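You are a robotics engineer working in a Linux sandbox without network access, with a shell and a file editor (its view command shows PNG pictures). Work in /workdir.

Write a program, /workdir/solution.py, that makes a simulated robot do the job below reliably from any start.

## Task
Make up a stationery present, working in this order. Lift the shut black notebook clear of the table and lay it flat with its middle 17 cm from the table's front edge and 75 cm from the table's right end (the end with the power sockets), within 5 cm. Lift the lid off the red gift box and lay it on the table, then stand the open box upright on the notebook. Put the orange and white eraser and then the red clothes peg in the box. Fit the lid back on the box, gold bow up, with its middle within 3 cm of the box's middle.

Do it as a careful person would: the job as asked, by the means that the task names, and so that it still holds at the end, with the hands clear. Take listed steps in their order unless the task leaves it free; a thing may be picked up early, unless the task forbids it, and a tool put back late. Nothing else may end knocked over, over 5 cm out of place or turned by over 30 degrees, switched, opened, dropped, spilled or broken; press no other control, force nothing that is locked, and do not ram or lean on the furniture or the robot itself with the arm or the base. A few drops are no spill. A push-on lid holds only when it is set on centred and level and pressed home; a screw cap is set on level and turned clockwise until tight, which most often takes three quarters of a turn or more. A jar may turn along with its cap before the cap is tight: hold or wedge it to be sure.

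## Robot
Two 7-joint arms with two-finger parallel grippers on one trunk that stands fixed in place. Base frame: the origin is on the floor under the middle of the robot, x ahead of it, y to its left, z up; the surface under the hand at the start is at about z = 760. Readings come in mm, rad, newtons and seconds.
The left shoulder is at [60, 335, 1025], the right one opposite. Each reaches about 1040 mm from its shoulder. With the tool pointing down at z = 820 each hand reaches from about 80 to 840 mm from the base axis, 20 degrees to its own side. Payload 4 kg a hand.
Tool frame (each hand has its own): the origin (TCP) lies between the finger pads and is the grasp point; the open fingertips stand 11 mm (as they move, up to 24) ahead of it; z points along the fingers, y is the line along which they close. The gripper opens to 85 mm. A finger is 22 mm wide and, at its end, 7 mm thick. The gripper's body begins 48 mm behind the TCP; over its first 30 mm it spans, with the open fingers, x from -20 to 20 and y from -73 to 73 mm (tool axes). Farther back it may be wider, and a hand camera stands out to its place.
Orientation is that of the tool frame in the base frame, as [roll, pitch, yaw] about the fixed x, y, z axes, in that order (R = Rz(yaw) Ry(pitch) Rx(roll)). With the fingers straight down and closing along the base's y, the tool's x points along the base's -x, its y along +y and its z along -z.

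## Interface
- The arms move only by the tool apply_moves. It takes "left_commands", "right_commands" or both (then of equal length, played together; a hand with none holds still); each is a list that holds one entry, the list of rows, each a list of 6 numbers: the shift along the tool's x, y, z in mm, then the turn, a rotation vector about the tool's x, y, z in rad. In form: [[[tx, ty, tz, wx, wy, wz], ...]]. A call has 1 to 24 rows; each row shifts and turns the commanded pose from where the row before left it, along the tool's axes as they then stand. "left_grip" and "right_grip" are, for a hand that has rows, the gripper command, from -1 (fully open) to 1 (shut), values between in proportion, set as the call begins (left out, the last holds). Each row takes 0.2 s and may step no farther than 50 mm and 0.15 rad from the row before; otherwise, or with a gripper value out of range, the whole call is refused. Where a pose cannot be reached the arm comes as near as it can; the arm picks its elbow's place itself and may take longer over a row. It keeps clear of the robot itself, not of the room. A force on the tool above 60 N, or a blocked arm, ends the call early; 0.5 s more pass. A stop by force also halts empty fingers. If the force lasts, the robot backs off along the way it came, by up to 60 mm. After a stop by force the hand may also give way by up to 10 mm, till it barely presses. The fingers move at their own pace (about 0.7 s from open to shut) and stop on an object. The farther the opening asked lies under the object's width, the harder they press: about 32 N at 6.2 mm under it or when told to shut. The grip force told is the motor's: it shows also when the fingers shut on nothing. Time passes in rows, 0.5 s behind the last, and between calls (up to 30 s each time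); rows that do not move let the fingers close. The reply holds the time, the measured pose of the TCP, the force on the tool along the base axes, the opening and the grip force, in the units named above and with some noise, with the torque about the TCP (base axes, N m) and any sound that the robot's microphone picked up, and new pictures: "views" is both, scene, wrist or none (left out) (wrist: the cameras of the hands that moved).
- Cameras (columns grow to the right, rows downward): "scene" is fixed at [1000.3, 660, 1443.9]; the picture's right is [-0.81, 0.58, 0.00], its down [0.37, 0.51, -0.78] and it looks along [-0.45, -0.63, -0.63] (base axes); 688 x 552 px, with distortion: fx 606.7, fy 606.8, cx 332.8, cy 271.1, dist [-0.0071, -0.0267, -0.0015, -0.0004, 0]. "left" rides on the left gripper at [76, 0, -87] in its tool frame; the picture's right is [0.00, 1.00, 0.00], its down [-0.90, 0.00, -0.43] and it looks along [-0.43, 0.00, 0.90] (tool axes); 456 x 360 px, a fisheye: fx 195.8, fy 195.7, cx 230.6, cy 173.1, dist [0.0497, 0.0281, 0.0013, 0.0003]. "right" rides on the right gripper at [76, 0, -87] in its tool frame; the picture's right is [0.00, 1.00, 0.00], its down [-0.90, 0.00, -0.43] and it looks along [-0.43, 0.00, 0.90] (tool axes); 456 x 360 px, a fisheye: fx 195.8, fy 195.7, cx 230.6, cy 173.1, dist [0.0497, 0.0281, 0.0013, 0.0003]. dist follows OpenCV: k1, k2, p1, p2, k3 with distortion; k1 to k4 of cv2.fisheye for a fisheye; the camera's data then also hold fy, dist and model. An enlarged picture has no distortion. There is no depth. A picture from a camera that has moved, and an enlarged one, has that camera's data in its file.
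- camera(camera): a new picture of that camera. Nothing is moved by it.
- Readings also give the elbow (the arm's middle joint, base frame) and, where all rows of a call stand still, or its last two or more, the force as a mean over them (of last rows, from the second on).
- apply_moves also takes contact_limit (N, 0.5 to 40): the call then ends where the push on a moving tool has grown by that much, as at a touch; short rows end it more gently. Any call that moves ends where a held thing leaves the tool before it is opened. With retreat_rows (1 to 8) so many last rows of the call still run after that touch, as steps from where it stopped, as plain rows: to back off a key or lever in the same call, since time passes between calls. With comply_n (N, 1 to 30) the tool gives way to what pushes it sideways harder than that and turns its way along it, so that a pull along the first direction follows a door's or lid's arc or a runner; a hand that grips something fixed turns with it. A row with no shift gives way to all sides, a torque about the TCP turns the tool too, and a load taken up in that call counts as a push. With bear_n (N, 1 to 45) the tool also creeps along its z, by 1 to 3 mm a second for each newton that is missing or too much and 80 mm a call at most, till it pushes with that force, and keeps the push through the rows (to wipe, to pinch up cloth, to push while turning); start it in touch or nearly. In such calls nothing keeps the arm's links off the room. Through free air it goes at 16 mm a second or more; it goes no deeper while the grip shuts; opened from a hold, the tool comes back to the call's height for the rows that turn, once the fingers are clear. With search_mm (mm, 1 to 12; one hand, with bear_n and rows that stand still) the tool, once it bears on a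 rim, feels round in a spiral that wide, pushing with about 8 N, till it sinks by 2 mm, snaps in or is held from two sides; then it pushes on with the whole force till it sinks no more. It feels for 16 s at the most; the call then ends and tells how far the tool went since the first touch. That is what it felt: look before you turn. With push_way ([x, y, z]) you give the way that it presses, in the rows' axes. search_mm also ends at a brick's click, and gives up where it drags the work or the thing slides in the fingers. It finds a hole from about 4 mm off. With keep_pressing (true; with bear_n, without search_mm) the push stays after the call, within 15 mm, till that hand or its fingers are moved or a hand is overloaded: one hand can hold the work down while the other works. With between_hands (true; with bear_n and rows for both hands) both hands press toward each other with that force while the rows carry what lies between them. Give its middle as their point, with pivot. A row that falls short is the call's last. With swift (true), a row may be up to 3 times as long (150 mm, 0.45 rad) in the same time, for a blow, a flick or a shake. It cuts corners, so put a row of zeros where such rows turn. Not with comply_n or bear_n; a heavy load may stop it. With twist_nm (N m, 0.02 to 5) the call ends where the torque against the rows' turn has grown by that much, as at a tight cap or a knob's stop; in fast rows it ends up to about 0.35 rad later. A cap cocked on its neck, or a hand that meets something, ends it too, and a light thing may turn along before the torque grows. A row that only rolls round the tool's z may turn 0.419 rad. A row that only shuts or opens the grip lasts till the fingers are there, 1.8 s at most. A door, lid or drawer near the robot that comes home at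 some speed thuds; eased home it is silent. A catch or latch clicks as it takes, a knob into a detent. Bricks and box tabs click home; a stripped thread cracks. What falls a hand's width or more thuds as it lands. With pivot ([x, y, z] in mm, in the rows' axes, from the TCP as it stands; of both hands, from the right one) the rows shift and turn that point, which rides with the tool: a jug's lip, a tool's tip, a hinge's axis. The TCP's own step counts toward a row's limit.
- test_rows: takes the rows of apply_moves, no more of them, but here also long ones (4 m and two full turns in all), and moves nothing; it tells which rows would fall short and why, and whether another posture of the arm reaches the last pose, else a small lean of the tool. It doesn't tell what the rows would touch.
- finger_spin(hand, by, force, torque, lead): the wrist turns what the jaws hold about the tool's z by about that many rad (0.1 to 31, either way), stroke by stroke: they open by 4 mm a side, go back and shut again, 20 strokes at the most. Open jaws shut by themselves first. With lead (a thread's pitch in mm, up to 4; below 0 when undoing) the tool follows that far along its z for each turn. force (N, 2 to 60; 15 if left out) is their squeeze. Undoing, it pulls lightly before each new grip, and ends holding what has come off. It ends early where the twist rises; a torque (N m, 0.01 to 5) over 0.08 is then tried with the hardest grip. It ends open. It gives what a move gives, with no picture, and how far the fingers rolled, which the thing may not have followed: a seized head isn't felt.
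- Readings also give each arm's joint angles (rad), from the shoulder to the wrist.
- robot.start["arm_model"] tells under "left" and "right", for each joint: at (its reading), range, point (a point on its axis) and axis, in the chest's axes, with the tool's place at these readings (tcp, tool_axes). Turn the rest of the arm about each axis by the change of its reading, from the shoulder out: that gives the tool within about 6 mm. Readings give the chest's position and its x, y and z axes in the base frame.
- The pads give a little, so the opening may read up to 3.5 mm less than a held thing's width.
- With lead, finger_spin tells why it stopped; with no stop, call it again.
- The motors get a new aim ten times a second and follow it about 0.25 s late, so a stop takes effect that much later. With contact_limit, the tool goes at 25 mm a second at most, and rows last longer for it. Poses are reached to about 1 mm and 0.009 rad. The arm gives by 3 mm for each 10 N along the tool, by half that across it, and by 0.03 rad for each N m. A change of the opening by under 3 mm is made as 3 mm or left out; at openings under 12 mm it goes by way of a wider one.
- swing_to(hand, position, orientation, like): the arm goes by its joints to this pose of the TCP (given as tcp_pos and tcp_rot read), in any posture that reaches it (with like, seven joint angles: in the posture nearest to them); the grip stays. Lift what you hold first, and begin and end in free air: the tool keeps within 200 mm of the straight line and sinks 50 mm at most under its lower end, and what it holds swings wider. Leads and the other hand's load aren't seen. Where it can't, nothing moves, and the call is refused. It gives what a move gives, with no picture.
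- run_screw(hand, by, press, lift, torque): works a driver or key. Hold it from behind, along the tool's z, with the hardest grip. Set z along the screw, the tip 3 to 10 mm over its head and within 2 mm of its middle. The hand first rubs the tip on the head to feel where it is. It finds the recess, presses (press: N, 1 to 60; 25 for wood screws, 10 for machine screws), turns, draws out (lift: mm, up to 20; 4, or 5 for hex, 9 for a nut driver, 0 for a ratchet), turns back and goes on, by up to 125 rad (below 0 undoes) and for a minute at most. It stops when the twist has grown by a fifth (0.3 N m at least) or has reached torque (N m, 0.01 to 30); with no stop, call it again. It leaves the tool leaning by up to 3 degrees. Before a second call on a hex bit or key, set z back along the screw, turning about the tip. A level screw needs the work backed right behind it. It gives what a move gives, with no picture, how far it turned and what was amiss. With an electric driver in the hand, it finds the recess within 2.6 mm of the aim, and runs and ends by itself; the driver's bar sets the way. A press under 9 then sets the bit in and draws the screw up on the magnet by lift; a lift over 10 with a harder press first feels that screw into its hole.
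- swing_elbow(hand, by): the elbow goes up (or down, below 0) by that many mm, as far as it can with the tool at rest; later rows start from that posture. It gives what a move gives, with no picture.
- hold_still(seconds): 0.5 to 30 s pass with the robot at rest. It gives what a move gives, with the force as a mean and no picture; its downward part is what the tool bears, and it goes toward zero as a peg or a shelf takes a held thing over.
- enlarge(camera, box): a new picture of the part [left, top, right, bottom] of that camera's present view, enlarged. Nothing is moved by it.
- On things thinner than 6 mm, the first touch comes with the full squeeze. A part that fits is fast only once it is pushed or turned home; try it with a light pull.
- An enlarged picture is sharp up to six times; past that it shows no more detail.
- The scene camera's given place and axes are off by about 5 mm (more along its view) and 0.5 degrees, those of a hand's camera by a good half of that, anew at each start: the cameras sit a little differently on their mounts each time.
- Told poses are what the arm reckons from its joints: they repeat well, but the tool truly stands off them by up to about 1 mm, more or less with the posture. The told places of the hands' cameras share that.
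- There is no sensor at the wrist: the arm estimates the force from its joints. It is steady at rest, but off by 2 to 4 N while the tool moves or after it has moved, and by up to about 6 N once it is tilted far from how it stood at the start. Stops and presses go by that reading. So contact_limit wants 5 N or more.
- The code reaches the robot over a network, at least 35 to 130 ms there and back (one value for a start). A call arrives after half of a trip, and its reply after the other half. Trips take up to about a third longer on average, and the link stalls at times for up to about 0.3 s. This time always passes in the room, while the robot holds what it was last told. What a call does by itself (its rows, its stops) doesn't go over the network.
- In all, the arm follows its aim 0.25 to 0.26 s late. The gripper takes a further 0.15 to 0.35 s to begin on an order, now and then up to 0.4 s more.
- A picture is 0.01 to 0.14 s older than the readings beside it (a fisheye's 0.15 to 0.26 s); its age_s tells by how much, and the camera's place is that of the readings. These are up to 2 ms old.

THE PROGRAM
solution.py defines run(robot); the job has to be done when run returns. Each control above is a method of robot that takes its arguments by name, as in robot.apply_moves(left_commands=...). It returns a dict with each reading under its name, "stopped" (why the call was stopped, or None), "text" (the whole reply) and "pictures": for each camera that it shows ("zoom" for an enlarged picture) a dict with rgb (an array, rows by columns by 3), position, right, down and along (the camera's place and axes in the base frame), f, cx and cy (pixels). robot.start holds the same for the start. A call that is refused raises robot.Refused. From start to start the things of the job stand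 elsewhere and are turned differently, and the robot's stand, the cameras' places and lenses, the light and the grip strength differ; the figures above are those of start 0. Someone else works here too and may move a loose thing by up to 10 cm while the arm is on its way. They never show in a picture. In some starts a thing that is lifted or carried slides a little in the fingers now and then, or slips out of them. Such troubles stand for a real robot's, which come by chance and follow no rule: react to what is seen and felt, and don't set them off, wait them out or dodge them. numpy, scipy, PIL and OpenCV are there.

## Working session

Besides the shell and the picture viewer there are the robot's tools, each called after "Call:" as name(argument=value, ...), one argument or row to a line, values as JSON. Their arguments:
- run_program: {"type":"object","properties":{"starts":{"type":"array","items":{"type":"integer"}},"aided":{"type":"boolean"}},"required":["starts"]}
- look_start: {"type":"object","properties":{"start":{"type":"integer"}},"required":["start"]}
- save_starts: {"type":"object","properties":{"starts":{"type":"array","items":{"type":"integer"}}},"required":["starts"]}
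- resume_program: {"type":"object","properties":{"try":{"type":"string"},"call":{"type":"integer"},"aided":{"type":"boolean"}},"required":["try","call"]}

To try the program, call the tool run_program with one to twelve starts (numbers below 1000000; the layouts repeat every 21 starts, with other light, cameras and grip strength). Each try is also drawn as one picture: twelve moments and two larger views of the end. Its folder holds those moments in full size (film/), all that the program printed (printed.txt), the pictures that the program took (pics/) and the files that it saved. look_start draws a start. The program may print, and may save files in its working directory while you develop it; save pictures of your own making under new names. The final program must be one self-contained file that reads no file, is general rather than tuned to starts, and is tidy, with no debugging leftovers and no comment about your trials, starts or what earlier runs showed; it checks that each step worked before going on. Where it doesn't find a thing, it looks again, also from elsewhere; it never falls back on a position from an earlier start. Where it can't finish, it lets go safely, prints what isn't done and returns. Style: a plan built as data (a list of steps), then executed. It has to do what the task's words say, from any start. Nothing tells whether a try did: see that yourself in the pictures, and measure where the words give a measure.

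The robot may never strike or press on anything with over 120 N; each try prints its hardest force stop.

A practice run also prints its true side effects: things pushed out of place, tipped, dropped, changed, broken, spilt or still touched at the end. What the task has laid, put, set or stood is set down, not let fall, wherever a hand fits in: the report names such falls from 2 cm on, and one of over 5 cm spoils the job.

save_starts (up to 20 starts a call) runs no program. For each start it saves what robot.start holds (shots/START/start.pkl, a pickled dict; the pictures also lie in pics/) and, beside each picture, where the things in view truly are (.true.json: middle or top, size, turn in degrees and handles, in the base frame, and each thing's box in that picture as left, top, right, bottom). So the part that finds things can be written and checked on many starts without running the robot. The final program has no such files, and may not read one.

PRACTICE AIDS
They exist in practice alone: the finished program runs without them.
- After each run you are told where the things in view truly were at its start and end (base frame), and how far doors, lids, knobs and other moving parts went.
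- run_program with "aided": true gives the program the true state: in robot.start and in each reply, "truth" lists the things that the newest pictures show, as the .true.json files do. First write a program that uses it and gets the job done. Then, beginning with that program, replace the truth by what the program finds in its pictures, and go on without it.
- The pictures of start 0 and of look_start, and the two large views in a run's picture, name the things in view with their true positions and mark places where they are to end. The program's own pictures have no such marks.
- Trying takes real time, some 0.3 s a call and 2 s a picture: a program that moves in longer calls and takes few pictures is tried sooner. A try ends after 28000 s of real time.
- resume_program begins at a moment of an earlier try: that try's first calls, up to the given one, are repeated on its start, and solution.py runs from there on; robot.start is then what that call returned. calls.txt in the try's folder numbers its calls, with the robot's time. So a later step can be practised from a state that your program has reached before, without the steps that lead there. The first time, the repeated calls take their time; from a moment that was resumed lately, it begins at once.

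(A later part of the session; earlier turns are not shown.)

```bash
        width = 2 * thing.blocks[0][1]
        point = pose.outer([5, 0, 0]) if thing is PEG else pose.place
        choices = []
        for yaw, pitch, roll, gap in product(windings(hand, pose.yaw, np.pi), np.arange(-5, 6) * 0.1,
                                             (0.0, -0.15, 0.15, -0.3, 0.3, -0.45, 0.45), (20, 12)):
            frame = Pose([*point[:2], TABLE_Z + 6], yaw, (pitch * heading(yaw) + roll * heading(yaw + QUARTER))[:2])
            grasp = Pose(frame.outer((fingertip_reach(width) - 5) * UP), yaw, frame.lean)
            lowest = min(grasp.outer(finger_sections(w)[:, 0])[..., 2].min() for w in (width, width + gap))
            grasp = grasp.shifted((TABLE_Z + 1.5 - lowest) * UP)
            if reachable(hand, grasp, grasp.at_height(TRAVEL_Z)):
                camera_inward = max(0.0, -np.cos(yaw - self.table.corner.yaw))
                cost = abs(pitch) + 2 * abs(roll) + 0.01 * (20 - gap) + 0.2 * camera_inward + 0.02 * abs(yaw - SIDE[hand] * QUARTER)
                choices.append((cost, grasp, width + gap))
        for _, grasp, opening in sorted(choices, key=lambda choice: choice[0]):
            if self.clearance(grasp, opening, [thing]) > 3:
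                return grasp, opening
        raise Trouble(f"there is no room for the fingers at the {thing.name}")

    def plan_drop(self, hand, box, opening):
        """The hand's pose in the box: across a diagonal, toward the corner that is farthest from what lies there."""
        choices = []
        for yaw, side, offset, lean in product(windings(hand, box.yaw + QUARTER / 2, QUARTER), (-1, 1),
                                               (21, 17, 13, 8, 0), (0.14, 0.07, 0.0, -0.1)):
            corner = side * heading(yaw + QUARTER)
            spot = box.place + offset * corner - (BOX.height - BOX_FLOOR - 6) * UP
            frame = Pose(spot, yaw, -lean * corner)
            pose = Pose(frame.outer((fingertip_reach(opening) - 4) * UP), yaw, frame.lean)
            if reachable(hand, pose, pose.at_height(TRAVEL_Z + 10)):
                local = box.inner(hand_points(pose, opening))
                if np.abs(local[local[:, 2] < 3, :2]).max() < BOX_INSIDE - 4:
                    others = [box.outer(place) for place in self.packed.values()] or [box.place + (20, -20, 0)]
                    room = min(apart(spot, other) for other in others)
                    choices.append((0.1 * abs(yaw - self.arms.aim[hand].yaw) + 3 * abs(lean) - room, pose))
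        return cheapest(choices, "the inside of the box cannot be reached")

    def pack(self, thing):
        arms = self.arms
        pose = self.locate(thing)
        hand = self.hand_for(thing, pose.place)
        grasp, opening = self.plan_grasp(hand, thing, pose)
        self.take(hand, thing, pose, grasp, opening, (5, 27))
        self.carry(hand, grasp.at_height(TRAVEL_Z), 15.0)
        box = self.known[BOX]
        self.carry(hand, viewpoint(hand, box.place, SIDE[hand] * QUARTER, 175.0))
        sighting = self.best(BOX, self.look(hand), box.place, 110)
        require(sighting.score > SURE, "the box is no longer there")
        box = Pose([*sighting.pose.place[:2], box.place[2]], box.yaw + wrap(sighting.pose.yaw - box.yaw, QUARTER))
        drop = self.plan_drop(hand, box, arms.opening(hand) + 8)
        self.carry(hand, drop.at_height(TRAVEL_Z + 10))
        del self.known[thing]
        self.set_down(hand, drop.place[2], 8, leeway=17.0)

    def is_packed(self, thing):
        box = self.settled(BOX)
        view = self.look(self.hand_for(BOX, box.place))
        points, colours, seen = view.plan(box.place[2] - BOX.height + BOX_FLOOR + thing.height, 80, 1.0, box.place)
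        local = box.inner(points)
        shown = thing.colour(blurred(colours, 1.0), 0.12) & seen & (np.abs(local[..., :2]).max(axis=2) < BOX_INSIDE)
        if shown.sum() < 220:
            return False
        self.packed[thing] = local[shown].mean(axis=0)
        self.known.pop(thing, None)
        return True

    # ------------------------------------------------------------ closing the box

    def lid_in_hand(self, hand, expected):
        """The held lid's pose as the hand's camera sees it."""
        sighting = LID_OUTLINE.fit(self.look(hand), expected, (12.0, 7.0, 4.0, 2.5), slack=(3.0, 0.06))
        require(sighting.score > SURE, "the lid is not in the hand as it should be")
        return sighting.pose

    def fit_lid(self):
        arms, box = self.arms, self.known[BOX]
        hand, grasp, lid = self.take_lid(self.settled(LID))
        box = box.turned(SIDE[hand] * QUARTER + wrap(box.yaw, QUARTER) - box.yaw)
        way = np.sign(box.inner(shoulder(hand))) * (1, 1, 0)

        def hooked(out_x, out_y, rise, slope):
            frame = Pose(box.outer(way * (BOX_INSIDE + 2.5 + np.array([out_x, out_y, 0])) + rise * UP), box.yaw,
                         slope * (box.axes @ way))
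            return Pose(frame.outer(LID.height * UP - LID_INSIDE * way), frame.yaw, frame.lean)

        def held_at(pose):
            return grasp.carried(lid, pose)

        behind = Pose(box.outer([150, 0, LID.height + 22]), box.yaw)
        self.carry(hand, grasp.at_height(held_at(behind).place[2]), 15.0)
        self.known[LID] = behind
        self.carry(hand, held_at(behind))
        view = self.look(hand)
        view.cover(behind.outer(list(product((-68, 68), (-68, 68), (0, -LID.height)))))
        sighting = RIM_OUTLINE.fit(view, box, slack=(1.0, 0.005))
        require(sighting.score > SURE, "the box is no longer there")
        box = Pose([*sighting.pose.place[:2], box.place[2]], sighting.pose.yaw)

        self.known[LID] = box.shifted(2 * UP)
        self.carry(hand, held_at(hooked(*HOOK_START)).shifted(8 * UP), 20.0)
        lid, grasp = self.lid_in_hand(hand, lid.carried(grasp, arms.pose(hand))), arms.pose(hand)
        self.carry(hand, held_at(hooked(*HOOK_START)), 8.0)
        for waypoint, step in HOOK_PATH[:-1]:
            require(not arms.move({hand: held_at(hooked(*waypoint))}, step, contact_limit=7), "the lid caught on the rim")
        waypoint, step = HOOK_PATH[-1]
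        arms.move({hand: held_at(hooked(*waypoint))}, step, rest=1, contact_limit=12)
        require(lid.carried(grasp, arms.pose(hand)).place[2] < box.place[2] + 8, "the lid did not go home")
        self.let_go(hand, 22)

    def lid_is_fitted(self):
        return self.rests(LID, NOTEBOOK.height + 36.0) and apart(self.known[LID].place, self.known[BOX].place) < 20

    def clear_hands(self):
        for hand in SIDE:
            self.arms.park(hand)


# ---------------------------------------------------------------- the plan

@dataclass(frozen=True)
class Step:
    name: str
    act: callable
    check: callable = None
    tries: int = 5


PLAN = [
    Step("find the table", Job.survey, tries=2),
    Step("find the gift box", partial(Job.calibrate, thing=LID)),
    Step("find the notebook", partial(Job.calibrate, thing=NOTEBOOK)),
    Step("lift the notebook and lay it at its place", Job.lay_notebook, Job.notebook_is_laid),
    Step("lay the lid on the table", Job.lay_lid_aside, Job.lid_is_aside),
    Step("stand the box on the notebook", Job.stand_box, Job.box_is_stood),
    Step("put the eraser in the box", partial(Job.pack, thing=ERASER), partial(Job.is_packed, thing=ERASER)),
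    Step("put the peg in the box", partial(Job.pack, thing=PEG), partial(Job.is_packed, thing=PEG)),
    Step("fit the lid on the box", Job.fit_lid, Job.lid_is_fitted),
    Step("take the hands clear", Job.clear_hands),
]


def attempt(job, step, errors):
    """Try a step until its check bears it out. Returns whether it did."""
    for _ in range(step.tries):
        try:
            step.act(job)
            require(step.check is None or step.check(job), "the result is not as it should be")
            return True
        except errors as error:
            print(f"{step.name}: {error}")
            job.recover()
    return False


def run(robot):
    job, errors = Job(robot), (Trouble, robot.Refused)
    for index, step in enumerate(PLAN):
        if not attempt(job, step, errors):
            job.clear_hands()
            print("Not done: " + "; ".join(left.name for left in PLAN[index:-1]) + ".")
            return
    print("The present is made up.")
E
cat > dev/hook.py <<'E'


# ---- development hook
import pickle as _pk, traceback as _tb
_run, _attempt = run, attempt
_LOG = open('log.txt', 'w'); _VIEWS = []
def _log(*a): print(*a, file=_LOG, flush=True)
_NAMES = {'notebook': 'notebook', 'gift box': 'gift box', 'lid': 'box lid', 'eraser': 'eraser', 'clothes peg': 'clothes peg'}
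class _Spy:
    def __init__(s, r): s.r = r; s.start = r.start; s.Refused = r.Refused; s.n = 0; s.truth = {}; s.note(r.start)
    def note(s, rep):
        for t in rep.get('truth', []):
            if t['name'] in _NAMES.values():
                o = s.truth.get(t['name'])
                if o is None or np.abs(np.array(o['centre']) - t['centre']).max() > 1.5 or abs(o['yaw'] - t['yaw']) > 1 or abs(o['tilt'] - t['tilt']) > 1:
                    _log('      TRUE', t['name'], t['centre'], t['yaw'], t['tilt'], t['foot_top_z']); s.truth[t['name']] = t
    def __getattr__(s, name):
        def call(**k):
            rep = getattr(s.r, name)(**k); s.n += 1
            hs = [h for h in SIDE if h + '_commands' in k or k.get('hand') == h]
            if hs:
                _log('  %3d t%.0f' % (s.n, rep['time']), name[:5], {a: round(b, 2) for a, b in k.items() if isinstance(b, (int, float))},
                     *['%s %s F%s w%.1f' % (h[0], np.round(rep[h + '_tcp_pos']).astype(int), np.round(rep[h + '_ft_force']).astype(int), rep[h + '_width']) for h in hs],
                     (rep['stopped'] or '')[:70], *[l[:100] for l in rep['text'].split('\n') if 'sound' in l or 'reach' in l or 'heard' in l])
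            else: _log('  %3d' % s.n, name, k)
            s.note(rep)
            return rep
        return call
def attempt(job, step, errors):
    _log('==', step.name); ok = _attempt(job, step, errors); _log('== ->', ok, {h: np.round(e, 1) for h, e in job.arms.mount_error.items()}, job.table and np.round([*job.table.corner.place, job.table.corner.yaw * 57.3], 1)); return ok
_best, _fit, _view, _rec = Job.best, Outline.fit, Arms.view, Job.recover
def _fmt(s): return '%.2f' % s.score + (' %s yaw %.1f lean %s' % (np.round(s.pose.place, 1), np.degrees(s.pose.yaw), np.round(np.degrees(s.pose.lean), 1)) if s.pose else '')
def best(self, thing, view, middle, radius):
    s = _best(self, thing, view, middle, radius); _log('    see', thing.name, _fmt(s)); return s
def fit(self, view, guess, *a, **k):
    s = _fit(self, view, guess, *a, **k)
    if a or k: _log('    fit', _fmt(Sighting(guess, 0)), '->', _fmt(s))
    return s
def recover(self):
    _log('!! recover', _tb.format_exc().strip().split('\n')[-1]); _rec(self)
def view(self, hand):
    v = _view(self, hand); _VIEWS.append((self.robot.n, hand, {**v.__dict__, 'rgb': v.rgb.astype(np.uint8), 'open': v.open.copy()}, dict(self.robot.truth))); return v
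Job.best, Outline.fit, Arms.view, Job.recover = best, fit, view, recover
def run(robot):
    spy = _Spy(robot)
    try: _run(spy)
    finally:
        _pk.dump(_VIEWS, open('views.pkl', 'wb')); print('calls', spy.n)
E
cat > build.sh <<'E'
#!/bin/sh
cd /workdir; cat parts/[a-z]_*.py > solution.py; [ "$1" = final ] || cat dev/hook.py >> solution.py; python3 -m py_compile solution.py
E
chmod +x build.sh; ./build.sh; python3 t2.py | tail -22
```

```text
  false 28 er eraser 0.12 [226.  22.]
28 peg clothes peg 1.00 [-2.6 -2.8  0. ] -0
  false 28 cal eraser 0.22 [108. -76.]
34 er eraser 0.92 [2.  2.2 0. ] -1
  false 34 er eraser 0.62 [  17. -259.]
  false 34 er clothes peg 0.31 [  55. -104.]
34 peg clothes peg 1.00 [4.7 2.1 0. ] -0
  false 34 cal eraser 0.48 [122. -87.]
  false 6 left eraser 0.29 [-136.  627.]
  false 7 left eraser 0.40 [-133.  628.]
  false 9 left eraser 0.15 [-133.  630.]
11 right eraser 0.99 [-6.9 -0.4  0. ] -13
  false 11 right clothes peg 0.15 [-223.  191.]
  false 15 left eraser 0.19 [-177. -199.]
  false 23 left eraser 0.68 [-114. -157.]
  false 25 left eraser 0.35 [-130.  620.]
  false 27 left eraser 0.10 [-123.  636.]
  false 28 left eraser 0.28 [-133.  621.]
  false 35 left eraser 0.13 [   6. -119.]
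  false 38 left clothes peg 0.52 [-205.   74.]
eraser 27 [np.float64(0.62), np.float64(0.87), np.float64(0.9), np.float64(0.92), np.float64(0.93), np.float64(0.94), np.float64(0.94), np.float64(0.96), np.float64(0.96), np.float64(0.96), np.float64(0.98), np.float64(0.99), np.float64(0.99), np.float64(1.0), np.float64(1.0)]
clothes peg 53 [np.float64(0.99), np.float64(1.0), np.float64(1.0), np.float64(1.0), np.float64(1.0), np.float64(1.0), np.float64(1.0), np.float64(1.0), np.float64(1.0), np.float64(1.0), np.float64(1.0), np.float64(1.0), np.float64(1.0), np.float64(1.0), np.float64(1.0)]
```

Call:
run_program(
  starts=[0],
  aided=true,
)

```text
start 0: the program ran to its end; ended at 449 s after 225 calls; force stops 0; side effects: none; picture: runs/012_start0/film.png
truly, at the start (base frame, mm): notebook middle [565.0, -224.0, 766.0], turned 65.0 degrees; front strip top [540.0, -50.0, 760.0], turned -90.0 degrees; box lid middle [680.0, 100.0, 822.0], turned -90.0 degrees; craft table middle [845.0, -50.0, 380.0], turned -90.0 degrees; gift box middle [680.0, 100.0, 791.0], turned -90.0 degrees; eraser middle [721.0, -85.0, 766.0], turned -98.0 degrees; clothes peg middle [606.0, 443.0, 764.0], turned -144.0 degrees; red clothes peg leg middle [607.0, 436.0, 764.0], turned to -0.0 degrees (shut 0.0, open 15.0)
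truly, at the end (base frame, mm): notebook middle [585.0, -116.0, 766.0], turned 0.0 degrees; front strip top [540.0, -50.0, 760.0], turned -90.0 degrees; box lid middle [594.0, -120.0, 835.0], turned -90.0 degrees; craft table middle [845.0, -50.0, 380.0], turned -90.0 degrees; gift box middle [594.0, -121.0, 804.0], turned -90.0 degrees
truly, parts that move: red clothes peg leg turns from 0 (shut) to 15 (open) degrees: -0 at the start, -0 to -0 on the way, -0 at the end; glue gun switch turns from -12 (shut) to 12 (open) degrees: 12 at the start, 12 to 12 on the way, 12 at the end; glue gun trigger turns from 0 (shut) to 20 (open) degrees: -0 at the start, -0 to -0 on the way, -0 at the end; glue gun stand turns from 55 (shut) to 0 (open) degrees: -0 at the start, -0 to -0 on the way, -0 at the end
lift the notebook and lay it at its place: the fingertips did not come down on the notebook
lift the notebook and lay it at its place: stopped in row 3 (right hand): the held thing left the tool; the commanded pose is now the measured one
lift the notebook and lay it at its place: the fingertips did not come down on the notebook
lay the lid on the table: the result is not as it should be
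stand the box on the notebook: stopped in row 7 (left hand): the held thing left the tool; the commanded pose is now the measured one
The present is made up.
calls 225
```

```bash
cd /workdir && sed -n 38,175p runs/012_start0/log.txt | cut -c1-190
```

```text
    see clothes peg 0.00
    see clothes peg 0.00
    see clothes peg 0.00 [ 852.9 -214.   767. ] yaw 355.8 lean [0. 0.]
    see clothes peg 0.00
    see clothes peg 1.00 [605.  442.7 767. ] yaw -144.5 lean [0. 0.]
== -> True {'left': array([0., 0., 0.]), 'right': array([0., 0., 0.])} [ 416.5 -865.7  760.     0. ]
== find the gift box
   17 t35 apply {'left_grip': -0.41} l [678 165 922] F[ 0 -1  0] w60.4 
   18 camera {'camera': 'left'}
    see lid 0.93 [677.5 104.8 819.8] yaw 90.1 lean [-1.7  1.5]
   19 t36 apply {'left_grip': -0.41} l [677 166 923] F[ 0 -1 -1] w60.4 
   20 camera {'camera': 'left'}
    see lid 0.95 [677.3 104.  819.2] yaw 90.1 lean [-1.7  1. ]
   21 t40 apply {'left_grip': -0.41} l [616 104 923] F[-1 -2  0] w60.4 
   22 camera {'camera': 'left'}
    see lid 0.84 [674.5  99.8 820.2] yaw 89.9 lean [-0.4 -0.2]
   23 t43 apply {'left_grip': -0.41} l [677  44 922] F[-1 -1  0] w60.4 
   24 camera {'camera': 'left'}
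    see lid 0.90 [679.8  96.4 820.5] yaw 89.8 lean [ 0.2 -0.5]
== -> True {'left': array([-3.8, -1. ,  4. ]), 'right': array([0., 0., 0.])} [ 416.5 -865.7  760.     0. ]
== find the notebook
   25 t49 apply {'left_grip': -0.41} l [340 480 950] F[ 0 -1  1] w60.4 
   26 t50 swing {} l [340 480 950] F[-1  0 -1] w60.4 
   27 t53 apply {'right_grip': -0.41} r [ 566 -284  890] F[-2  0  0] w60.1 
   28 camera {'camera': 'right'}
    see notebook 0.81 [ 565.9 -223.   769.7] yaw 154.9 lean [-1.6  0.4]
   29 t54 apply {'right_grip': -0.41} r [ 566 -284  890] F[-2  0  0] w60.4 
   30 camera {'camera': 'right'}
    see notebook 0.79 [ 565.6 -222.8  769.2] yaw 154.9 lean [-1.6  0.8]
   31 t58 apply {'right_grip': -0.41} r [ 505 -224  890] F[-1 -1 -1] w60.1 
   32 camera {'camera': 'right'}
    see notebook 0.82 [ 564.2 -223.   769.5] yaw 155.0 lean [0.2 0.4]
   33 t61 apply {'right_grip': -0.41} r [ 566 -162  890] F[-1  0  0] w60.4 
   34 camera {'camera': 'right'}
    see notebook 0.76 [ 564.5 -221.   769.3] yaw 155.0 lean [-0.2  0.3]
== -> True {'left': array([-3.8, -1. ,  4. ]), 'right': array([-0.9, -0.7,  3.7])} [ 416.5 -865.7  760.     0. ]
== lift the notebook and lay it at its place
   35 t66 apply {'right_grip': -0.41} r [ 565 -283  890] F[-2  2 -1] w60.4 
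   36 t67 apply {'right_grip': -0.41} r [ 565 -283  890] F[-2  2 -1] w60.4 
   37 camera {'camera': 'right'}
    see notebook 0.81 [ 565.1 -222.2  772.9] yaw 155.0 lean [-1.6  0.3]
   38 t69 apply {'right_grip': -0.65} r [ 566 -222  890] F[-3  0  0] w70.3 
   39 t74 apply {'contact_limit': 6.0} r [ 565 -222  782] F[-1  2  1] w70.0 
      TRUE notebook [509.0, -304.0, 766.0] 65.0 0 [760.0, 773.0]
!! recover <run_path>.Trouble: the fingertips did not come down on the notebook
   40 t76 apply {} r [ 564 -222  891] F[-2  1 -2] w70.3 
   41 t78 apply {'right_grip': -0.41} r [ 565 -283  891] F[0 2 0] w60.4 
   42 camera {'camera': 'right'}
    see notebook 0.99 [ 509.6 -301.9  772.7] yaw 154.7 lean [-0.6 -0.7]
   43 t80 apply {'right_grip': -0.41} r [ 510 -363  890] F[0 1 2] w60.4 
   44 camera {'camera': 'right'}
    see notebook 0.88 [ 508.7 -302.1  773.3] yaw 154.6 lean [-1.7  0.2]
   45 t82 apply {'right_grip': -0.65} r [ 509 -302  891] F[-1  2  0] w70.3 
   46 t87 apply {'contact_limit': 6.0} r [ 509 -302  789] F[-3  2  3] w70.3 stopped in row 20 (right hand): the force on the tool changed by as mu
   47 t91 apply {'bear_n': 14, 'keep_pressing': 1} r [ 545 -271  789] F[-2  0 16] w69.3 
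      TRUE notebook [535.0, -281.0, 766.0] 32.0 0 [760.0, 773.0]
   48 t92 apply {} r [ 542 -270  814] F[-3  1 -1] w67.3 stopped in row 3 (right hand): the held thing left the tool; the comma
!! recover <run_path>.Trouble: stopped in row 3 (right hand): the held thing left the tool; the commanded pose is now the measured one
   49 t94 apply {} r [ 541 -269  891] F[0 1 1] w70.0 
   50 t97 apply {'right_grip': -0.41} r [ 544 -331  890] F[-2  1 -1] w60.1 
   51 camera {'camera': 'right'}
    see notebook 0.92 [ 537.5 -279.5  772.7] yaw 122.4 lean [-0.4  0.5]
   52 t100 apply {'right_grip': -0.65} r [ 537 -279  891] F[ 1  0 -1] w70.0 
   53 t105 apply {'contact_limit': 6.0} r [ 538 -279  788] F[-2  1  0] w70.3 stopped in row 20 (right hand): the force on the tool changed by as mu
   54 t108 apply {'bear_n': 14, 'keep_pressing': 1} r [ 545 -269  788] F[-2  0 17] w68.6 
      TRUE notebook [539.0, -274.0, 766.0] 24.0 0 [760.0, 773.0]
   55 t110 apply {} r [ 542 -270  881] F[-4  2  0] w70.0 
   56 t111 apply {} r [ 541 -271  890] F[-2  1 -2] w70.0 
   57 t115 apply {'right_grip': -0.41} r [ 546 -330  890] F[-1  1  0] w60.1 
   58 camera {'camera': 'right'}
    see notebook 0.92 [ 540.7 -273.2  772.5] yaw 113.8 lean [-0.4  0.7]
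   59 t117 apply {'right_grip': -0.65} r [ 541 -273  890] F[ 0 -1 -2] w70.0 
   60 t120 apply {'contact_limit': 6.0} r [ 540 -273  845] F[-1  0  1] w70.0 stopped in row 10 (right hand): the force on the tool changed by as mu
!! recover <run_path>.Trouble: the fingertips did not come down on the notebook
   61 t122 apply {} r [ 541 -272  890] F[-1  0 -1] w70.0 
   62 t124 apply {'right_grip': -0.41} r [ 540 -333  890] F[ 1  1 -1] w60.1 
   63 camera {'camera': 'right'}
    see notebook 0.92 [ 540.6 -273.4  772.3] yaw 113.7 lean [-0.7  0.5]
   64 t127 apply {'right_grip': -0.65} r [ 541 -273  890] F[0 0 1] w70.0 
   65 t132 apply {'contact_limit': 6.0} r [ 541 -273  789] F[-1  1  2] w70.0 stopped in row 20 (right hand): the force on the tool changed by as mu
   66 t135 apply {'bear_n': 14, 'keep_pressing': 1} r [ 546 -271  789] F[-2 -2 15] w68.0 
   67 t137 apply {} r [ 542 -270  881] F[-2  0  0] w71.0 
      TRUE notebook [536.0, -273.0, 766.0] 24.0 0 [760.0, 773.0]
   68 t138 apply {} r [ 541 -270  891] F[-2 -1 -2] w71.0 
   69 t142 apply {'right_grip': -0.41} r [ 547 -333  890] F[-2  1  1] w60.1 
   70 camera {'camera': 'right'}
    see notebook 0.92 [ 538.4 -272.5  772.4] yaw 113.6 lean [-0.5  0.5]
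   71 t144 apply {'right_grip': -0.65} r [ 539 -272  890] F[ 0 -1  0] w70.0 
   72 t149 apply {'contact_limit': 6.0} r [ 538 -272  789] F[1 0 4] w70.0 stopped in row 20 (right hand): the force on the tool changed by as mu
   73 t153 apply {'bear_n': 14, 'keep_pressing': 1} r [ 544 -270  788] F[-2 -1 17] w71.0 
      TRUE notebook [541.0, -270.0, 766.0] 4.0 0 [760.0, 773.0]
   74 t155 apply {} r [ 542 -270  883] F[-1  1  0] w70.3 
   75 t156 apply {} r [ 541 -270  890] F[-2  1 -1] w70.3 
   76 t159 apply {'right_grip': -0.41} r [ 544 -332  890] F[-1  1  0] w60.4 
   77 camera {'camera': 'right'}
    see notebook 0.96 [ 543.5 -270.8  772.3] yaw 93.8 lean [-0.6  0.4]
   78 t165 apply {'left_grip': -0.41, 'right_grip': -0.41} l [ 526 -144  891] F[ 0 -1  0] w60.4 r [ 549 -370  890] F[-1  2 -1] w60.4 
   79 t166 apply {'left_grip': -0.41, 'right_grip': -0.41} l [ 534 -171  888] F[ 1 -1  0] w60.4 r [ 550 -372  889] F[-3  2  0] w60.4 
   80 t167 apply {'left_grip': -0.41, 'right_grip': -0.41} l [ 537 -170  890] F[-1 -1  0] w60.4 r [ 550 -371  890] F[-2  0 -1] w60.4 
   81 t173 apply {'contact_limit': 7} l [ 538 -170  782] F[ 2 -2 -1] w60.4 r [ 550 -371  782] F[0 0 2] w60.4 
   82 t176 apply {} l [ 540 -182  781] F[-1  8  3] w60.7 r [ 550 -360  782] F[-1 -9 -2] w60.4 
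      TRUE notebook [542.0, -272.0, 767.0] 4.0 0 [760.0, 774.0]
   83 t178 apply {} l [ 540 -181  833] F[-1  7 -2] w60.4 r [ 550 -360  836] F[ 1 -7 -2] w60.4 
      TRUE notebook [542.0, -271.0, 820.0] 4.0 1 [812.0, 828.0]
   84 t182 apply {} l [587 -26 836] F[ 1  6 -1] w60.4 r [ 587 -205  835] F[-1 -8 -1] w60.4 
      TRUE notebook [585.0, -115.0, 817.0] 0.0 6 [805.0, 830.0]
   85 t186 apply {} l [591 -26 788] F[0 8 8] w58.7 r [ 587 -206  781] F[ 0 -7  2] w60.4 
      TRUE notebook [585.0, -116.0, 766.0] 0.0 0 [760.0, 773.0]
   86 t188 apply {} l [587 -18 783] F[-1 -3  0] w60.4 r [ 587 -213  781] F[-1  1  0] w60.4 
   87 t190 apply {} l [586 -18 891] F[-1 -1  0] w60.4 r [ 587 -213  889] F[0 0 0] w60.4 
   88 t196 apply {'left_grip': -0.41} l [339 478 951] F[-1 -1  0] w60.4 
   89 t196 swing {} l [340 480 951] F[ 1 -1  1] w60.4 
   90 t202 apply {'right_grip': -0.41} r [ 587 -176  888] F[-2  1  0] w60.4 
   91 t203 apply {'right_grip': -0.41} r [ 587 -176  888] F[-2  1  0] w60.4 
   92 t204 apply {'right_grip': -0.41} r [ 587 -176  890] F[-1  1  0] w60.4 
   93 camera {'camera': 'right'}
    see notebook 0.89 [ 587.5 -115.8  772. ] yaw 90.0 lean [-0.7  1. ]
== -> True {'left': array([-3.8, -1. ,  4. ]), 'right': array([-0.9, -0.7,  3.7])} [ 416.5 -865.7  760.     0. ]
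== lay the lid on the table
   94 t207 apply {'right_grip': -0.41} r [ 340 -479  950] F[-2  0  1] w60.4 
   95 t209 swing {} r [ 340 -479  950] F[-1  1  0] w60.4 
   96 t212 apply {'left_grip': -0.41} l [678 161 927] F[ 0 -1  0] w60.4 
   97 camera {'camera': 'left'}
    see lid 0.86 [679.5 100.3 824.9] yaw 89.8 lean [0.2 0.2]
   98 t215 apply {'left_grip': -0.41} l [ 639  349 1003] F[ 1 -1 -1] w60.4 
   99 camera {'camera': 'left'}
  100 t217 apply {'left_grip': -0.06} l [679 102 907] F[ 0 -3  0] w45.2 
  101 camera {'camera': 'left'}
    see lid 0.97 [679.  100.8 823.6] yaw 89.8 lean [-0.9  1.3]
  102 t220 apply {'contact_limit': 6.0} l [679 103 852] F[ 0 -1  0] w45.2 
  103 t222 apply {'left_grip': 1.0} l [679 103 852] F[ 0 -1  0] w18.2 
  104 t224 apply {} l [679 103 897] F[ 0 -2 -1] w18.2 
      TRUE box lid [680.0, 100.0, 867.0] -90.0 0 [841.0, 893.0]
  105 t227 apply {} l [639 302 897] F[ 1 -2  0] w18.2 
      TRUE box lid [641.0, 300.0, 867.0] -90.0 0 [841.0, 893.0]
  106 t231 apply {'contact_limit': 6.0} l [640 303 817] F[0 0 2] w18.2 stopped in row 16 (left hand): the force on the tool changed by as muc
      TRUE box lid [641.0, 301.0, 786.0] -90.0 0 [760.0, 812.0]
  107 t233 apply {'left_grip': 0.05} l [640 303 817] F[0 0 2] w40.9 
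```

View /workdir/runs/012_start0/film.png

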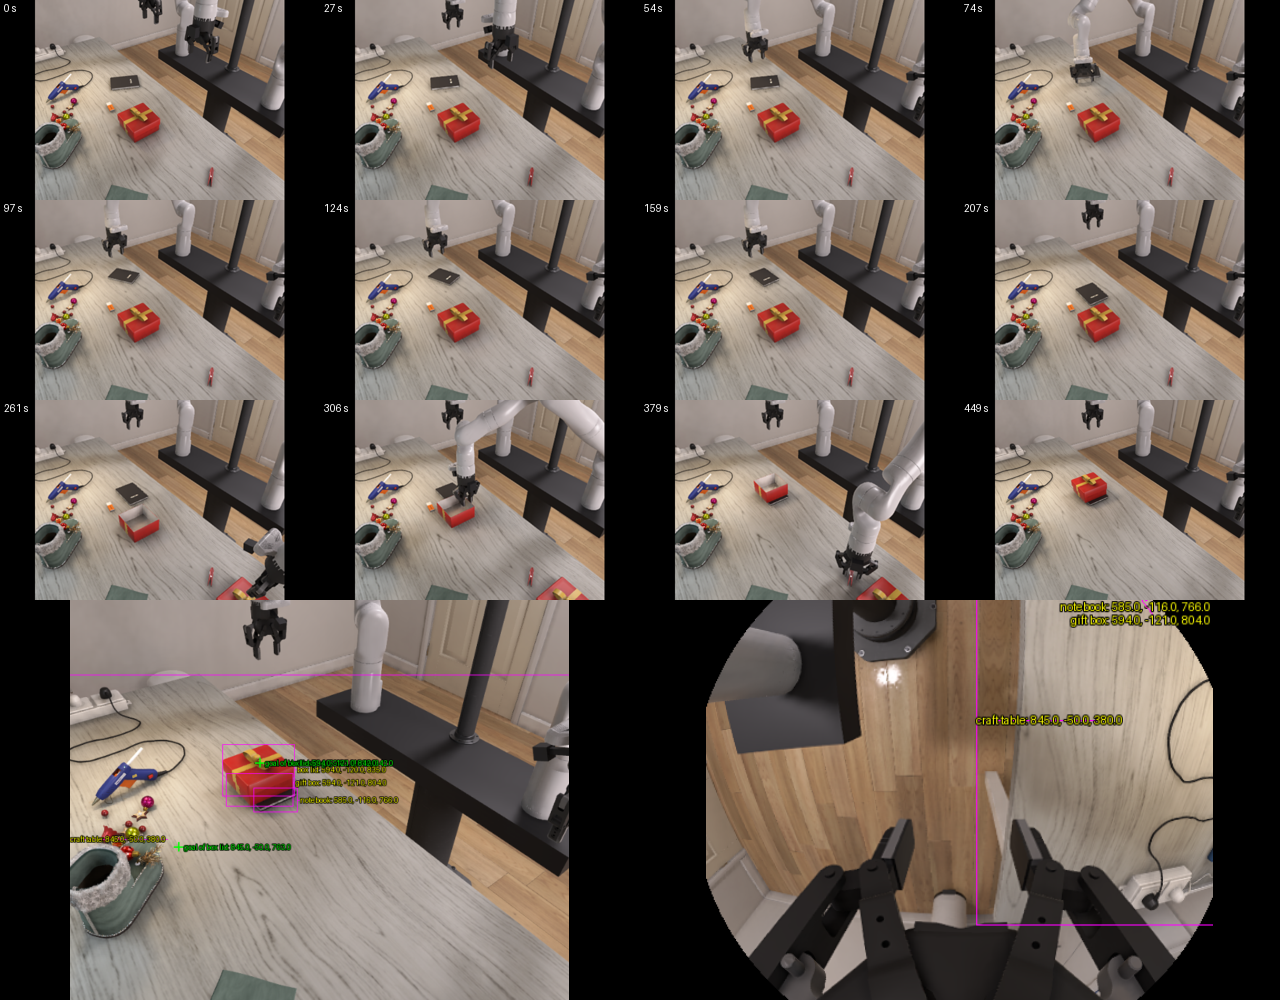

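```bash
cd /workdir && sed -n '176,$p' runs/012_start0/log.txt | grep -v "camera\|swing" | cut -c1-150
```

```text
  108 t235 apply {} l [639 303 890] F[ 0 -1  1] w40.9 
  109 t237 apply {'left_grip': -0.41} l [639 360 891] F[ 0 -1  0] w60.7 
    see lid 0.91 [638.9 301.2 788.2] yaw 90.0 lean [-2.2  2. ]
!! recover <run_path>.Trouble: the result is not as it should be
  111 t238 apply {'left_grip': -0.41} l [639 362 891] F[ 1 -1  1] w60.7 
    see lid 0.83 [639.8 301.1 788.9] yaw 89.6 lean [-0.8  0.4]
  113 t240 apply {'left_grip': -0.41} l [ 599  550 1003] F[ 2 -1  1] w60.7 
  115 t243 apply {'left_grip': -0.06} l [639 304 889] F[ 1 -2  0] w44.9 
    see lid 0.87 [640.7 301.8 787.8] yaw 89.6 lean [-0.9  1.9]
  117 t247 apply {'contact_limit': 6.0} l [639 304 817] F[ 0 -1  1] w44.9 
  118 t249 apply {'left_grip': 1.0} l [640 304 817] F[ 0 -1  1] w18.2 
  119 t251 apply {} l [639 304 861] F[ 1  0 -1] w18.2 
      TRUE box lid [641.0, 301.0, 831.0] -90.0 0 [804.0, 857.0]
  120 t254 apply {} l [600 576 860] F[ 0 -1 -1] w18.2 
      TRUE box lid [601.0, 574.0, 830.0] -90.0 0 [803.0, 857.0]
  121 t257 apply {'contact_limit': 6.0} l [600 576 817] F[-1 -1  2] w18.2 stopped in row 10 (left hand): the force on the tool changed by as muc
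      TRUE box lid [602.0, 574.0, 786.0] -90.0 0 [760.0, 812.0]
  122 t259 apply {'left_grip': 0.05} l [600 576 817] F[ 0 -1  1] w40.9 
  123 t261 apply {} l [600 577 890] F[ 0 -1  0] w40.9 
  124 t262 apply {'left_grip': -0.41} l [600 634 892] F[-1 -2  0] w60.7 
    see lid 0.84 [600.3 573.3 788.1] yaw 90.0 lean [-1.9  0.8]
== -> True {'left': array([-3.8, -1. ,  4. ]), 'right': array([-0.9, -0.7,  3.7])} [ 416.5 -865.7  760.     0. ]
== stand the box on the notebook
  126 t266 apply {'left_grip': -0.41} l [678 160 925] F[ 1 -1 -1] w60.7 
  127 t268 apply {'left_grip': -0.41} l [680 162 924] F[-1  0  0] w60.7 
    see gift box 1.00 [679.2 100.4 822.4] yaw -0.2 lean [-0.2 -0.3]
  129 t269 apply {'left_grip': 0.29} l [620 101 890] F[1 0 2] w29.7 
    see gift box 0.90 [679.6  98.6 822.9] yaw -0.2 lean [ 0.5 -0.1]
  131 t273 apply {'contact_limit': 6.0} l [620 101 818] F[ 0 -1  0] w29.7 
  132 t275 apply {'left_grip': 1.0} l [620 101 818] F[ 0 -1  0] w2.6 
  133 t277 apply {} l [620 101 854] F[ 0  0 -1] w2.6 
      TRUE gift box [680.0, 99.0, 827.0] -90.0 0 [796.0, 858.0]
  134 t279 apply {} l [570 -17 854] F[0 0 1] w0.0 stopped in row 7 (left hand): the held thing left the tool; the comman
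      TRUE gift box [649.0, 25.0, 791.0] -90.0 0 [760.0, 822.0]
!! recover <run_path>.Trouble: stopped in row 7 (left hand): the held thing left the tool; the commanded pose is now the measured one
  135 t281 apply {'left_grip': 0.67} l [571 -16 853] F[0 0 1] w13.9 
  136 t282 apply {} l [571 -17 899] F[0 0 0] w13.9 
  137 t284 apply {'left_grip': -0.41} l [587 -55 938] F[ 0 -1  0] w60.4 
    see gift box 0.00 [ 512.5 -210.8  822. ] yaw 89.4 lean [0. 0.]
  139 t288 apply {'left_grip': -0.41} l [341 479 950] F[ 0 -2  0] w60.4 
  141 t292 apply {'right_grip': -1.0} r [ 500 -240 1031] F[-1 -1  0] w85.1 
    see gift box 0.20 [ 838.6 -222.8  845.6] yaw 80.1 lean [-1.   1.1]
  143 t294 apply {'right_grip': -0.41} r [ 339 -479  950] F[0 1 0] w60.4 
  145 t298 apply {'left_grip': -1.0} l [ 500  130 1030] F[ 1 -1  0] w85.1 
    see gift box 0.72 [645.2  26.4 822.6] yaw 89.3 lean [2.  0.9]
  147 t300 apply {'left_grip': -0.41} l [645  87 925] F[ 1 -1  0] w60.4 
    see gift box 1.00 [648.5  25.7 823.1] yaw 89.8 lean [ 0.1 -0. ]
  149 t302 apply {'left_grip': 0.29} l [589  26 890] F[1 0 0] w30.4 
    see gift box 0.91 [647.8  24.8 822.6] yaw -0.2 lean [ 0.5 -0.4]
  151 t306 apply {'contact_limit': 6.0} l [589  26 818] F[ 1 -2  0] w30.4 
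  152 t308 apply {'left_grip': 1.0} l [589  26 819] F[ 1 -2  0] w2.6 
  153 t310 apply {} l [589  26 854] F[-1 -2 -1] w2.6 
      TRUE gift box [649.0, 26.0, 826.0] -90.0 0 [795.0, 857.0]
  154 t313 apply {} l [ 528 -116  854] F[-1  0 -2] w2.6 
      TRUE gift box [588.0, -116.0, 826.0] -90.0 0 [795.0, 857.0]
  155 t314 apply {'contact_limit': 6.0} l [ 528 -116  832] F[1 0 1] w2.6 stopped in row 6 (left hand): the force on the tool changed by as much
      TRUE gift box [588.0, -116.0, 804.0] -90.0 0 [773.0, 835.0]
  156 t317 apply {'left_grip': 0.37} l [ 528 -116  832] F[0 0 0] w26.7 
  157 t318 apply {} l [ 528 -116  890] F[ 0 -1  0] w26.7 
  158 t320 apply {'left_grip': -0.41} l [587 -55 938] F[ 0 -1  0] w60.1 
    see gift box 1.00 [ 587.  -115.7  834.9] yaw -0.3 lean [ 0. -0.]
== -> True {'left': array([-3.8, -1. ,  4. ]), 'right': array([-0.9, -0.7,  3.7])} [ 416.5 -865.7  760.     0. ]
== put the eraser in the box
  160 t324 apply {'left_grip': -0.41} l [340 479 950] F[ 1 -2  0] w60.1 
  162 t329 apply {'right_grip': -0.41} r [ 718 -148  892] F[-1  0  1] w60.4 
  163 t330 apply {'right_grip': -0.41} r [ 718 -148  890] F[-1  1  2] w60.4 
    see eraser 1.00 [721.7 -85.4 771. ] yaw 262.3 lean [0. 0.]
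  165 t332 apply {'right_grip': 0.01} r [722 -88 890] F[-1 -2  1] w42.2 
    see eraser 1.00 [721.7 -85.9 771. ] yaw 262.4 lean [0. 0.]
  167 t337 apply {'contact_limit': 6.0} r [722 -88 787] F[-1  1  3] w42.2 
  168 t339 apply {'right_grip': 1.0} r [722 -88 787] F[-1  1  3] w22.1 
  169 t341 apply {} r [721 -88 891] F[0 1 1] w22.1 
      TRUE eraser [722.0, -85.0, 870.0] -97.0 0 [864.0, 875.0]
  170 t344 apply {} r [ 588 -179  923] F[0 1 0] w22.1 
      TRUE eraser [588.0, -178.0, 901.0] -90.0 5 [892.0, 909.0]
  171 t345 apply {} r [ 587 -177  923] F[1 0 2] w22.1 
    see gift box 1.00 [ 587.  -117.3  835.7] yaw -0.1 lean [-0.7  0. ]
  173 t348 apply {} r [ 574 -104  900] F[ 0 -1  0] w22.1 
      TRUE eraser [572.0, -101.0, 877.0] -134.0 10 [867.0, 888.0]
  174 t352 apply {'contact_limit': 6.0} r [ 574 -104  809] F[-3  0  2] w22.1 stopped in row 17 (right hand): the force on the tool changed by as mu
      TRUE eraser [572.0, -101.0, 787.0] -134.0 9 [777.0, 797.0]
  175 t354 apply {'right_grip': 0.29} r [ 574 -104  809] F[-3  0  1] w30.0 
      TRUE eraser [572.0, -101.0, 783.0] -134.0 0 [777.0, 789.0]
  176 t356 apply {} r [ 574 -104  890] F[-2  0 -1] w30.0 
  177 t360 apply {'right_grip': -0.41} r [ 340 -479  948] F[-2  0  1] w60.1 
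  179 t365 apply {'left_grip': -0.41} l [586 -56 939] F[ 0 -2  0] w60.1 
  180 t366 apply {'left_grip': -0.41} l [588 -54 938] F[ 0 -1  2] w60.1 
    see gift box 1.00 [ 587.  -115.7  835.1] yaw 89.8 lean [0.1 0. ]
== -> True {'left': array([-3.8, -1. ,  4. ]), 'right': array([-0.9, -0.7,  3.7])} [ 416.5 -865.7  760.     0. ]
== put the peg in the box
  183 t371 apply {'left_grip': -0.41} l [606 503 888] F[-1 -2  0] w60.1 
  184 t372 apply {'left_grip': -0.41} l [605 503 890] F[ 0  0 -1] w60.1 
    see clothes peg 1.00 [608.  441.7 767. ] yaw -144.5 lean [0. 0.]
  186 t374 apply {'left_grip': 0.2} l [604 439 890] F[ 0 -1  1] w34.0 
    see clothes peg 1.00 [608.4 441.2 767. ] yaw -144.5 lean [0. 0.]
  188 t379 apply {'contact_limit': 6.0} l [604 439 785] F[ 0 -1  1] w34.0 
  189 t381 apply {'left_grip': 1.0} l [604 439 785] F[ 0 -1  1] w12.5 
  190 t384 apply {} l [603 439 890] F[ 0 -2 -1] w12.5 
      TRUE clothes peg [605.0, 444.0, 869.0] -144.0 0 [865.0, 874.0]
  191 t389 apply {} l [586 -54 921] F[0 0 0] w12.5 
      TRUE clothes peg [584.0, -51.0, 901.0] -90.0 0 [896.0, 906.0]
  192 t390 apply {} l [587 -54 924] F[ 0 -2  0] w12.5 
      TRUE clothes peg [585.0, -51.0, 903.0] -90.0 1 [898.0, 908.0]
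    see gift box 1.00 [ 587.  -115.7  834.9] yaw 89.7 lean [ 0.3 -0. ]
  194 t392 apply {} l [ 601 -129  900] F[0 0 0] w12.5 
      TRUE clothes peg [604.0, -126.0, 880.0] -135.0 8 [875.0, 885.0]
  195 t397 apply {'contact_limit': 6.0} l [ 600 -129  803] F[-1 -1  1] w12.5 stopped in row 19 (left hand): the force on the tool changed by as muc
      TRUE clothes peg [603.0, -127.0, 782.0] -135.0 8 [777.0, 787.0]
  196 t399 apply {'left_grip': 0.52} l [ 600 -129  803] F[-1 -1  0] w20.5 
      TRUE clothes peg [603.0, -127.0, 781.0] -135.0 0 [777.0, 786.0]
  197 t401 apply {} l [ 600 -129  890] F[ 0 -2  0] w20.5 
  198 t404 apply {'left_grip': -0.41} l [587 -56 938] F[ 0 -1  0] w60.4 
    see gift box 1.00 [ 587.3 -115.9  835.3] yaw 89.7 lean [ 0.  -0.2]
== -> True {'left': array([-3.8, -1. ,  4. ]), 'right': array([-0.9, -0.7,  3.7])} [ 416.5 -865.7  760.     0. ]
== fit the lid on the box
  201 t408 apply {'left_grip': -0.41} l [599 634 891] F[ 1 -1  0] w60.4 
    see lid 0.91 [600.3 573.1 787.3] yaw 90.2 lean [-1.4  2.1]
  203 t410 apply {'left_grip': -0.06} l [600 576 890] F[ 0 -2  1] w45.2 
    see lid 0.91 [600.7 573.1 787.8] yaw 89.8 lean [-1.1  2.3]
  205 t414 apply {'contact_limit': 6.0} l [599 576 817] F[ 0 -1  0] w45.2 
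  206 t416 apply {'left_grip': 1.0} l [599 576 817] F[ 0 -2  0] w18.2 
  207 t418 apply {} l [599 576 914] F[ 0 -2  0] w18.2 
      TRUE box lid [600.0, 573.0, 883.0] -90.0 0 [856.0, 909.0]
  208 t424 apply {} l [587  38 914] F[-1 -2 -1] w18.2 
      TRUE box lid [589.0, 34.0, 883.0] -91.0 0 [857.0, 909.0]
    fit 0.00 [ 587.3 -115.9  835. ] yaw 89.7 lean [0. 0.] -> 1.00 [ 586.8 -114.4  834.1] yaw 89.8 lean [-0.1 -0.1]
  210 t426 apply {} l [575 -99 926] F[0 0 0] w18.2 
      TRUE box lid [580.0, -107.0, 896.0] -91.0 10 [855.0, 938.0]
    fit 0.00 [ 578.4 -105.9  898.8] yaw 89.5 lean [-7.   7.3] -> 0.98 [ 578.  -106.2  898.6] yaw 89.4 lean [-7.8  6.5]
  212 t428 apply {} l [576 -99 919] F[ 0 -1 -1] w18.2 
      TRUE box lid [581.0, -107.0, 889.0] -91.0 10 [847.0, 931.0]
  213 t429 apply {} l [ 576 -100  917] F[-1 -1  0] w18.2 
      TRUE box lid [581.0, -108.0, 887.0] -90.0 10 [846.0, 928.0]
  214 t430 apply {'contact_limit': 7} l [ 576 -100  894] F[-1 -1  0] w18.2 
      TRUE box lid [581.0, -108.0, 863.0] -90.0 10 [822.0, 904.0]
  215 t432 apply {'contact_limit': 7} l [ 576 -106  894] F[ 0 -1  0] w18.2 
      TRUE box lid [581.0, -114.0, 864.0] -90.0 10 [823.0, 904.0]
  216 t433 apply {'contact_limit': 7} l [ 583 -106  893] F[ 0 -1  0] w18.2 
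      TRUE box lid [588.0, -114.0, 863.0] -90.0 10 [822.0, 904.0]
      TRUE gift box [590.0, -119.0, 804.0] -90.0 0 [773.0, 835.0]
      TRUE eraser [574.0, -104.0, 783.0] -134.0 0 [777.0, 789.0]
      TRUE clothes peg [605.0, -129.0, 781.0] -135.0 0 [777.0, 786.0]
  217 t434 apply {'contact_limit': 7} l [ 584 -107  894] F[-1 -1  0] w18.2 
  218 t437 apply {'contact_limit': 7} l [ 593 -117  879] F[ 0 -2  0] w18.2 
      TRUE box lid [594.0, -121.0, 848.0] -90.0 2 [820.0, 877.0]
      TRUE gift box [593.0, -121.0, 804.0] -90.0 0 [773.0, 835.0]
      TRUE eraser [577.0, -106.0, 783.0] -134.0 0 [777.0, 789.0]
      TRUE clothes peg [608.0, -131.0, 781.0] -135.0 0 [777.0, 786.0]
  219 t439 apply {'contact_limit': 12} l [ 593 -116  866] F[ 0 -1  6] w18.2 
      TRUE box lid [594.0, -120.0, 835.0] -90.0 0 [808.0, 861.0]
  220 t442 apply {'left_grip': 0.05} l [ 593 -116  866] F[ 0 -1  1] w40.9 
  221 t443 apply {} l [ 592 -115  906] F[ 0 -1  0] w40.9 
  222 t445 apply {'left_grip': -0.41} l [586 -53 939] F[-1 -1 -1] w60.7 
    see lid 0.90 [ 593.4 -119.5  836.8] yaw 89.7 lean [-0.5  0.3]
== -> True {'left': array([-3.8, -1. ,  4. ]), 'right': array([-0.9, -0.7,  3.7])} [ 416.5 -865.7  760.     0. ]
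== take the hands clear
  224 t448 apply {'left_grip': -0.41} l [338 479 950] F[ 0 -1  0] w60.7 
== -> True {'left': array([-3.8, -1. ,  4. ]), 'right': array([-0.9, -0.7,  3.7])} [ 416.5 -865.7  760.     0. ]
```

```bash
cd /workdir && sed -n '77,86p' runs/012_start0/calls.txt | cut -c1-700
```

```text
77 159.4 s camera
78 165.0 s apply_moves
79 166.1 s apply_moves
80 167.3 s apply_moves
81 172.8 s apply_moves
82 175.7 s apply_moves
83 178.3 s apply_moves
84 182.2 s apply_moves
85 185.9 s apply_moves
86 187.9 s apply_moves
```

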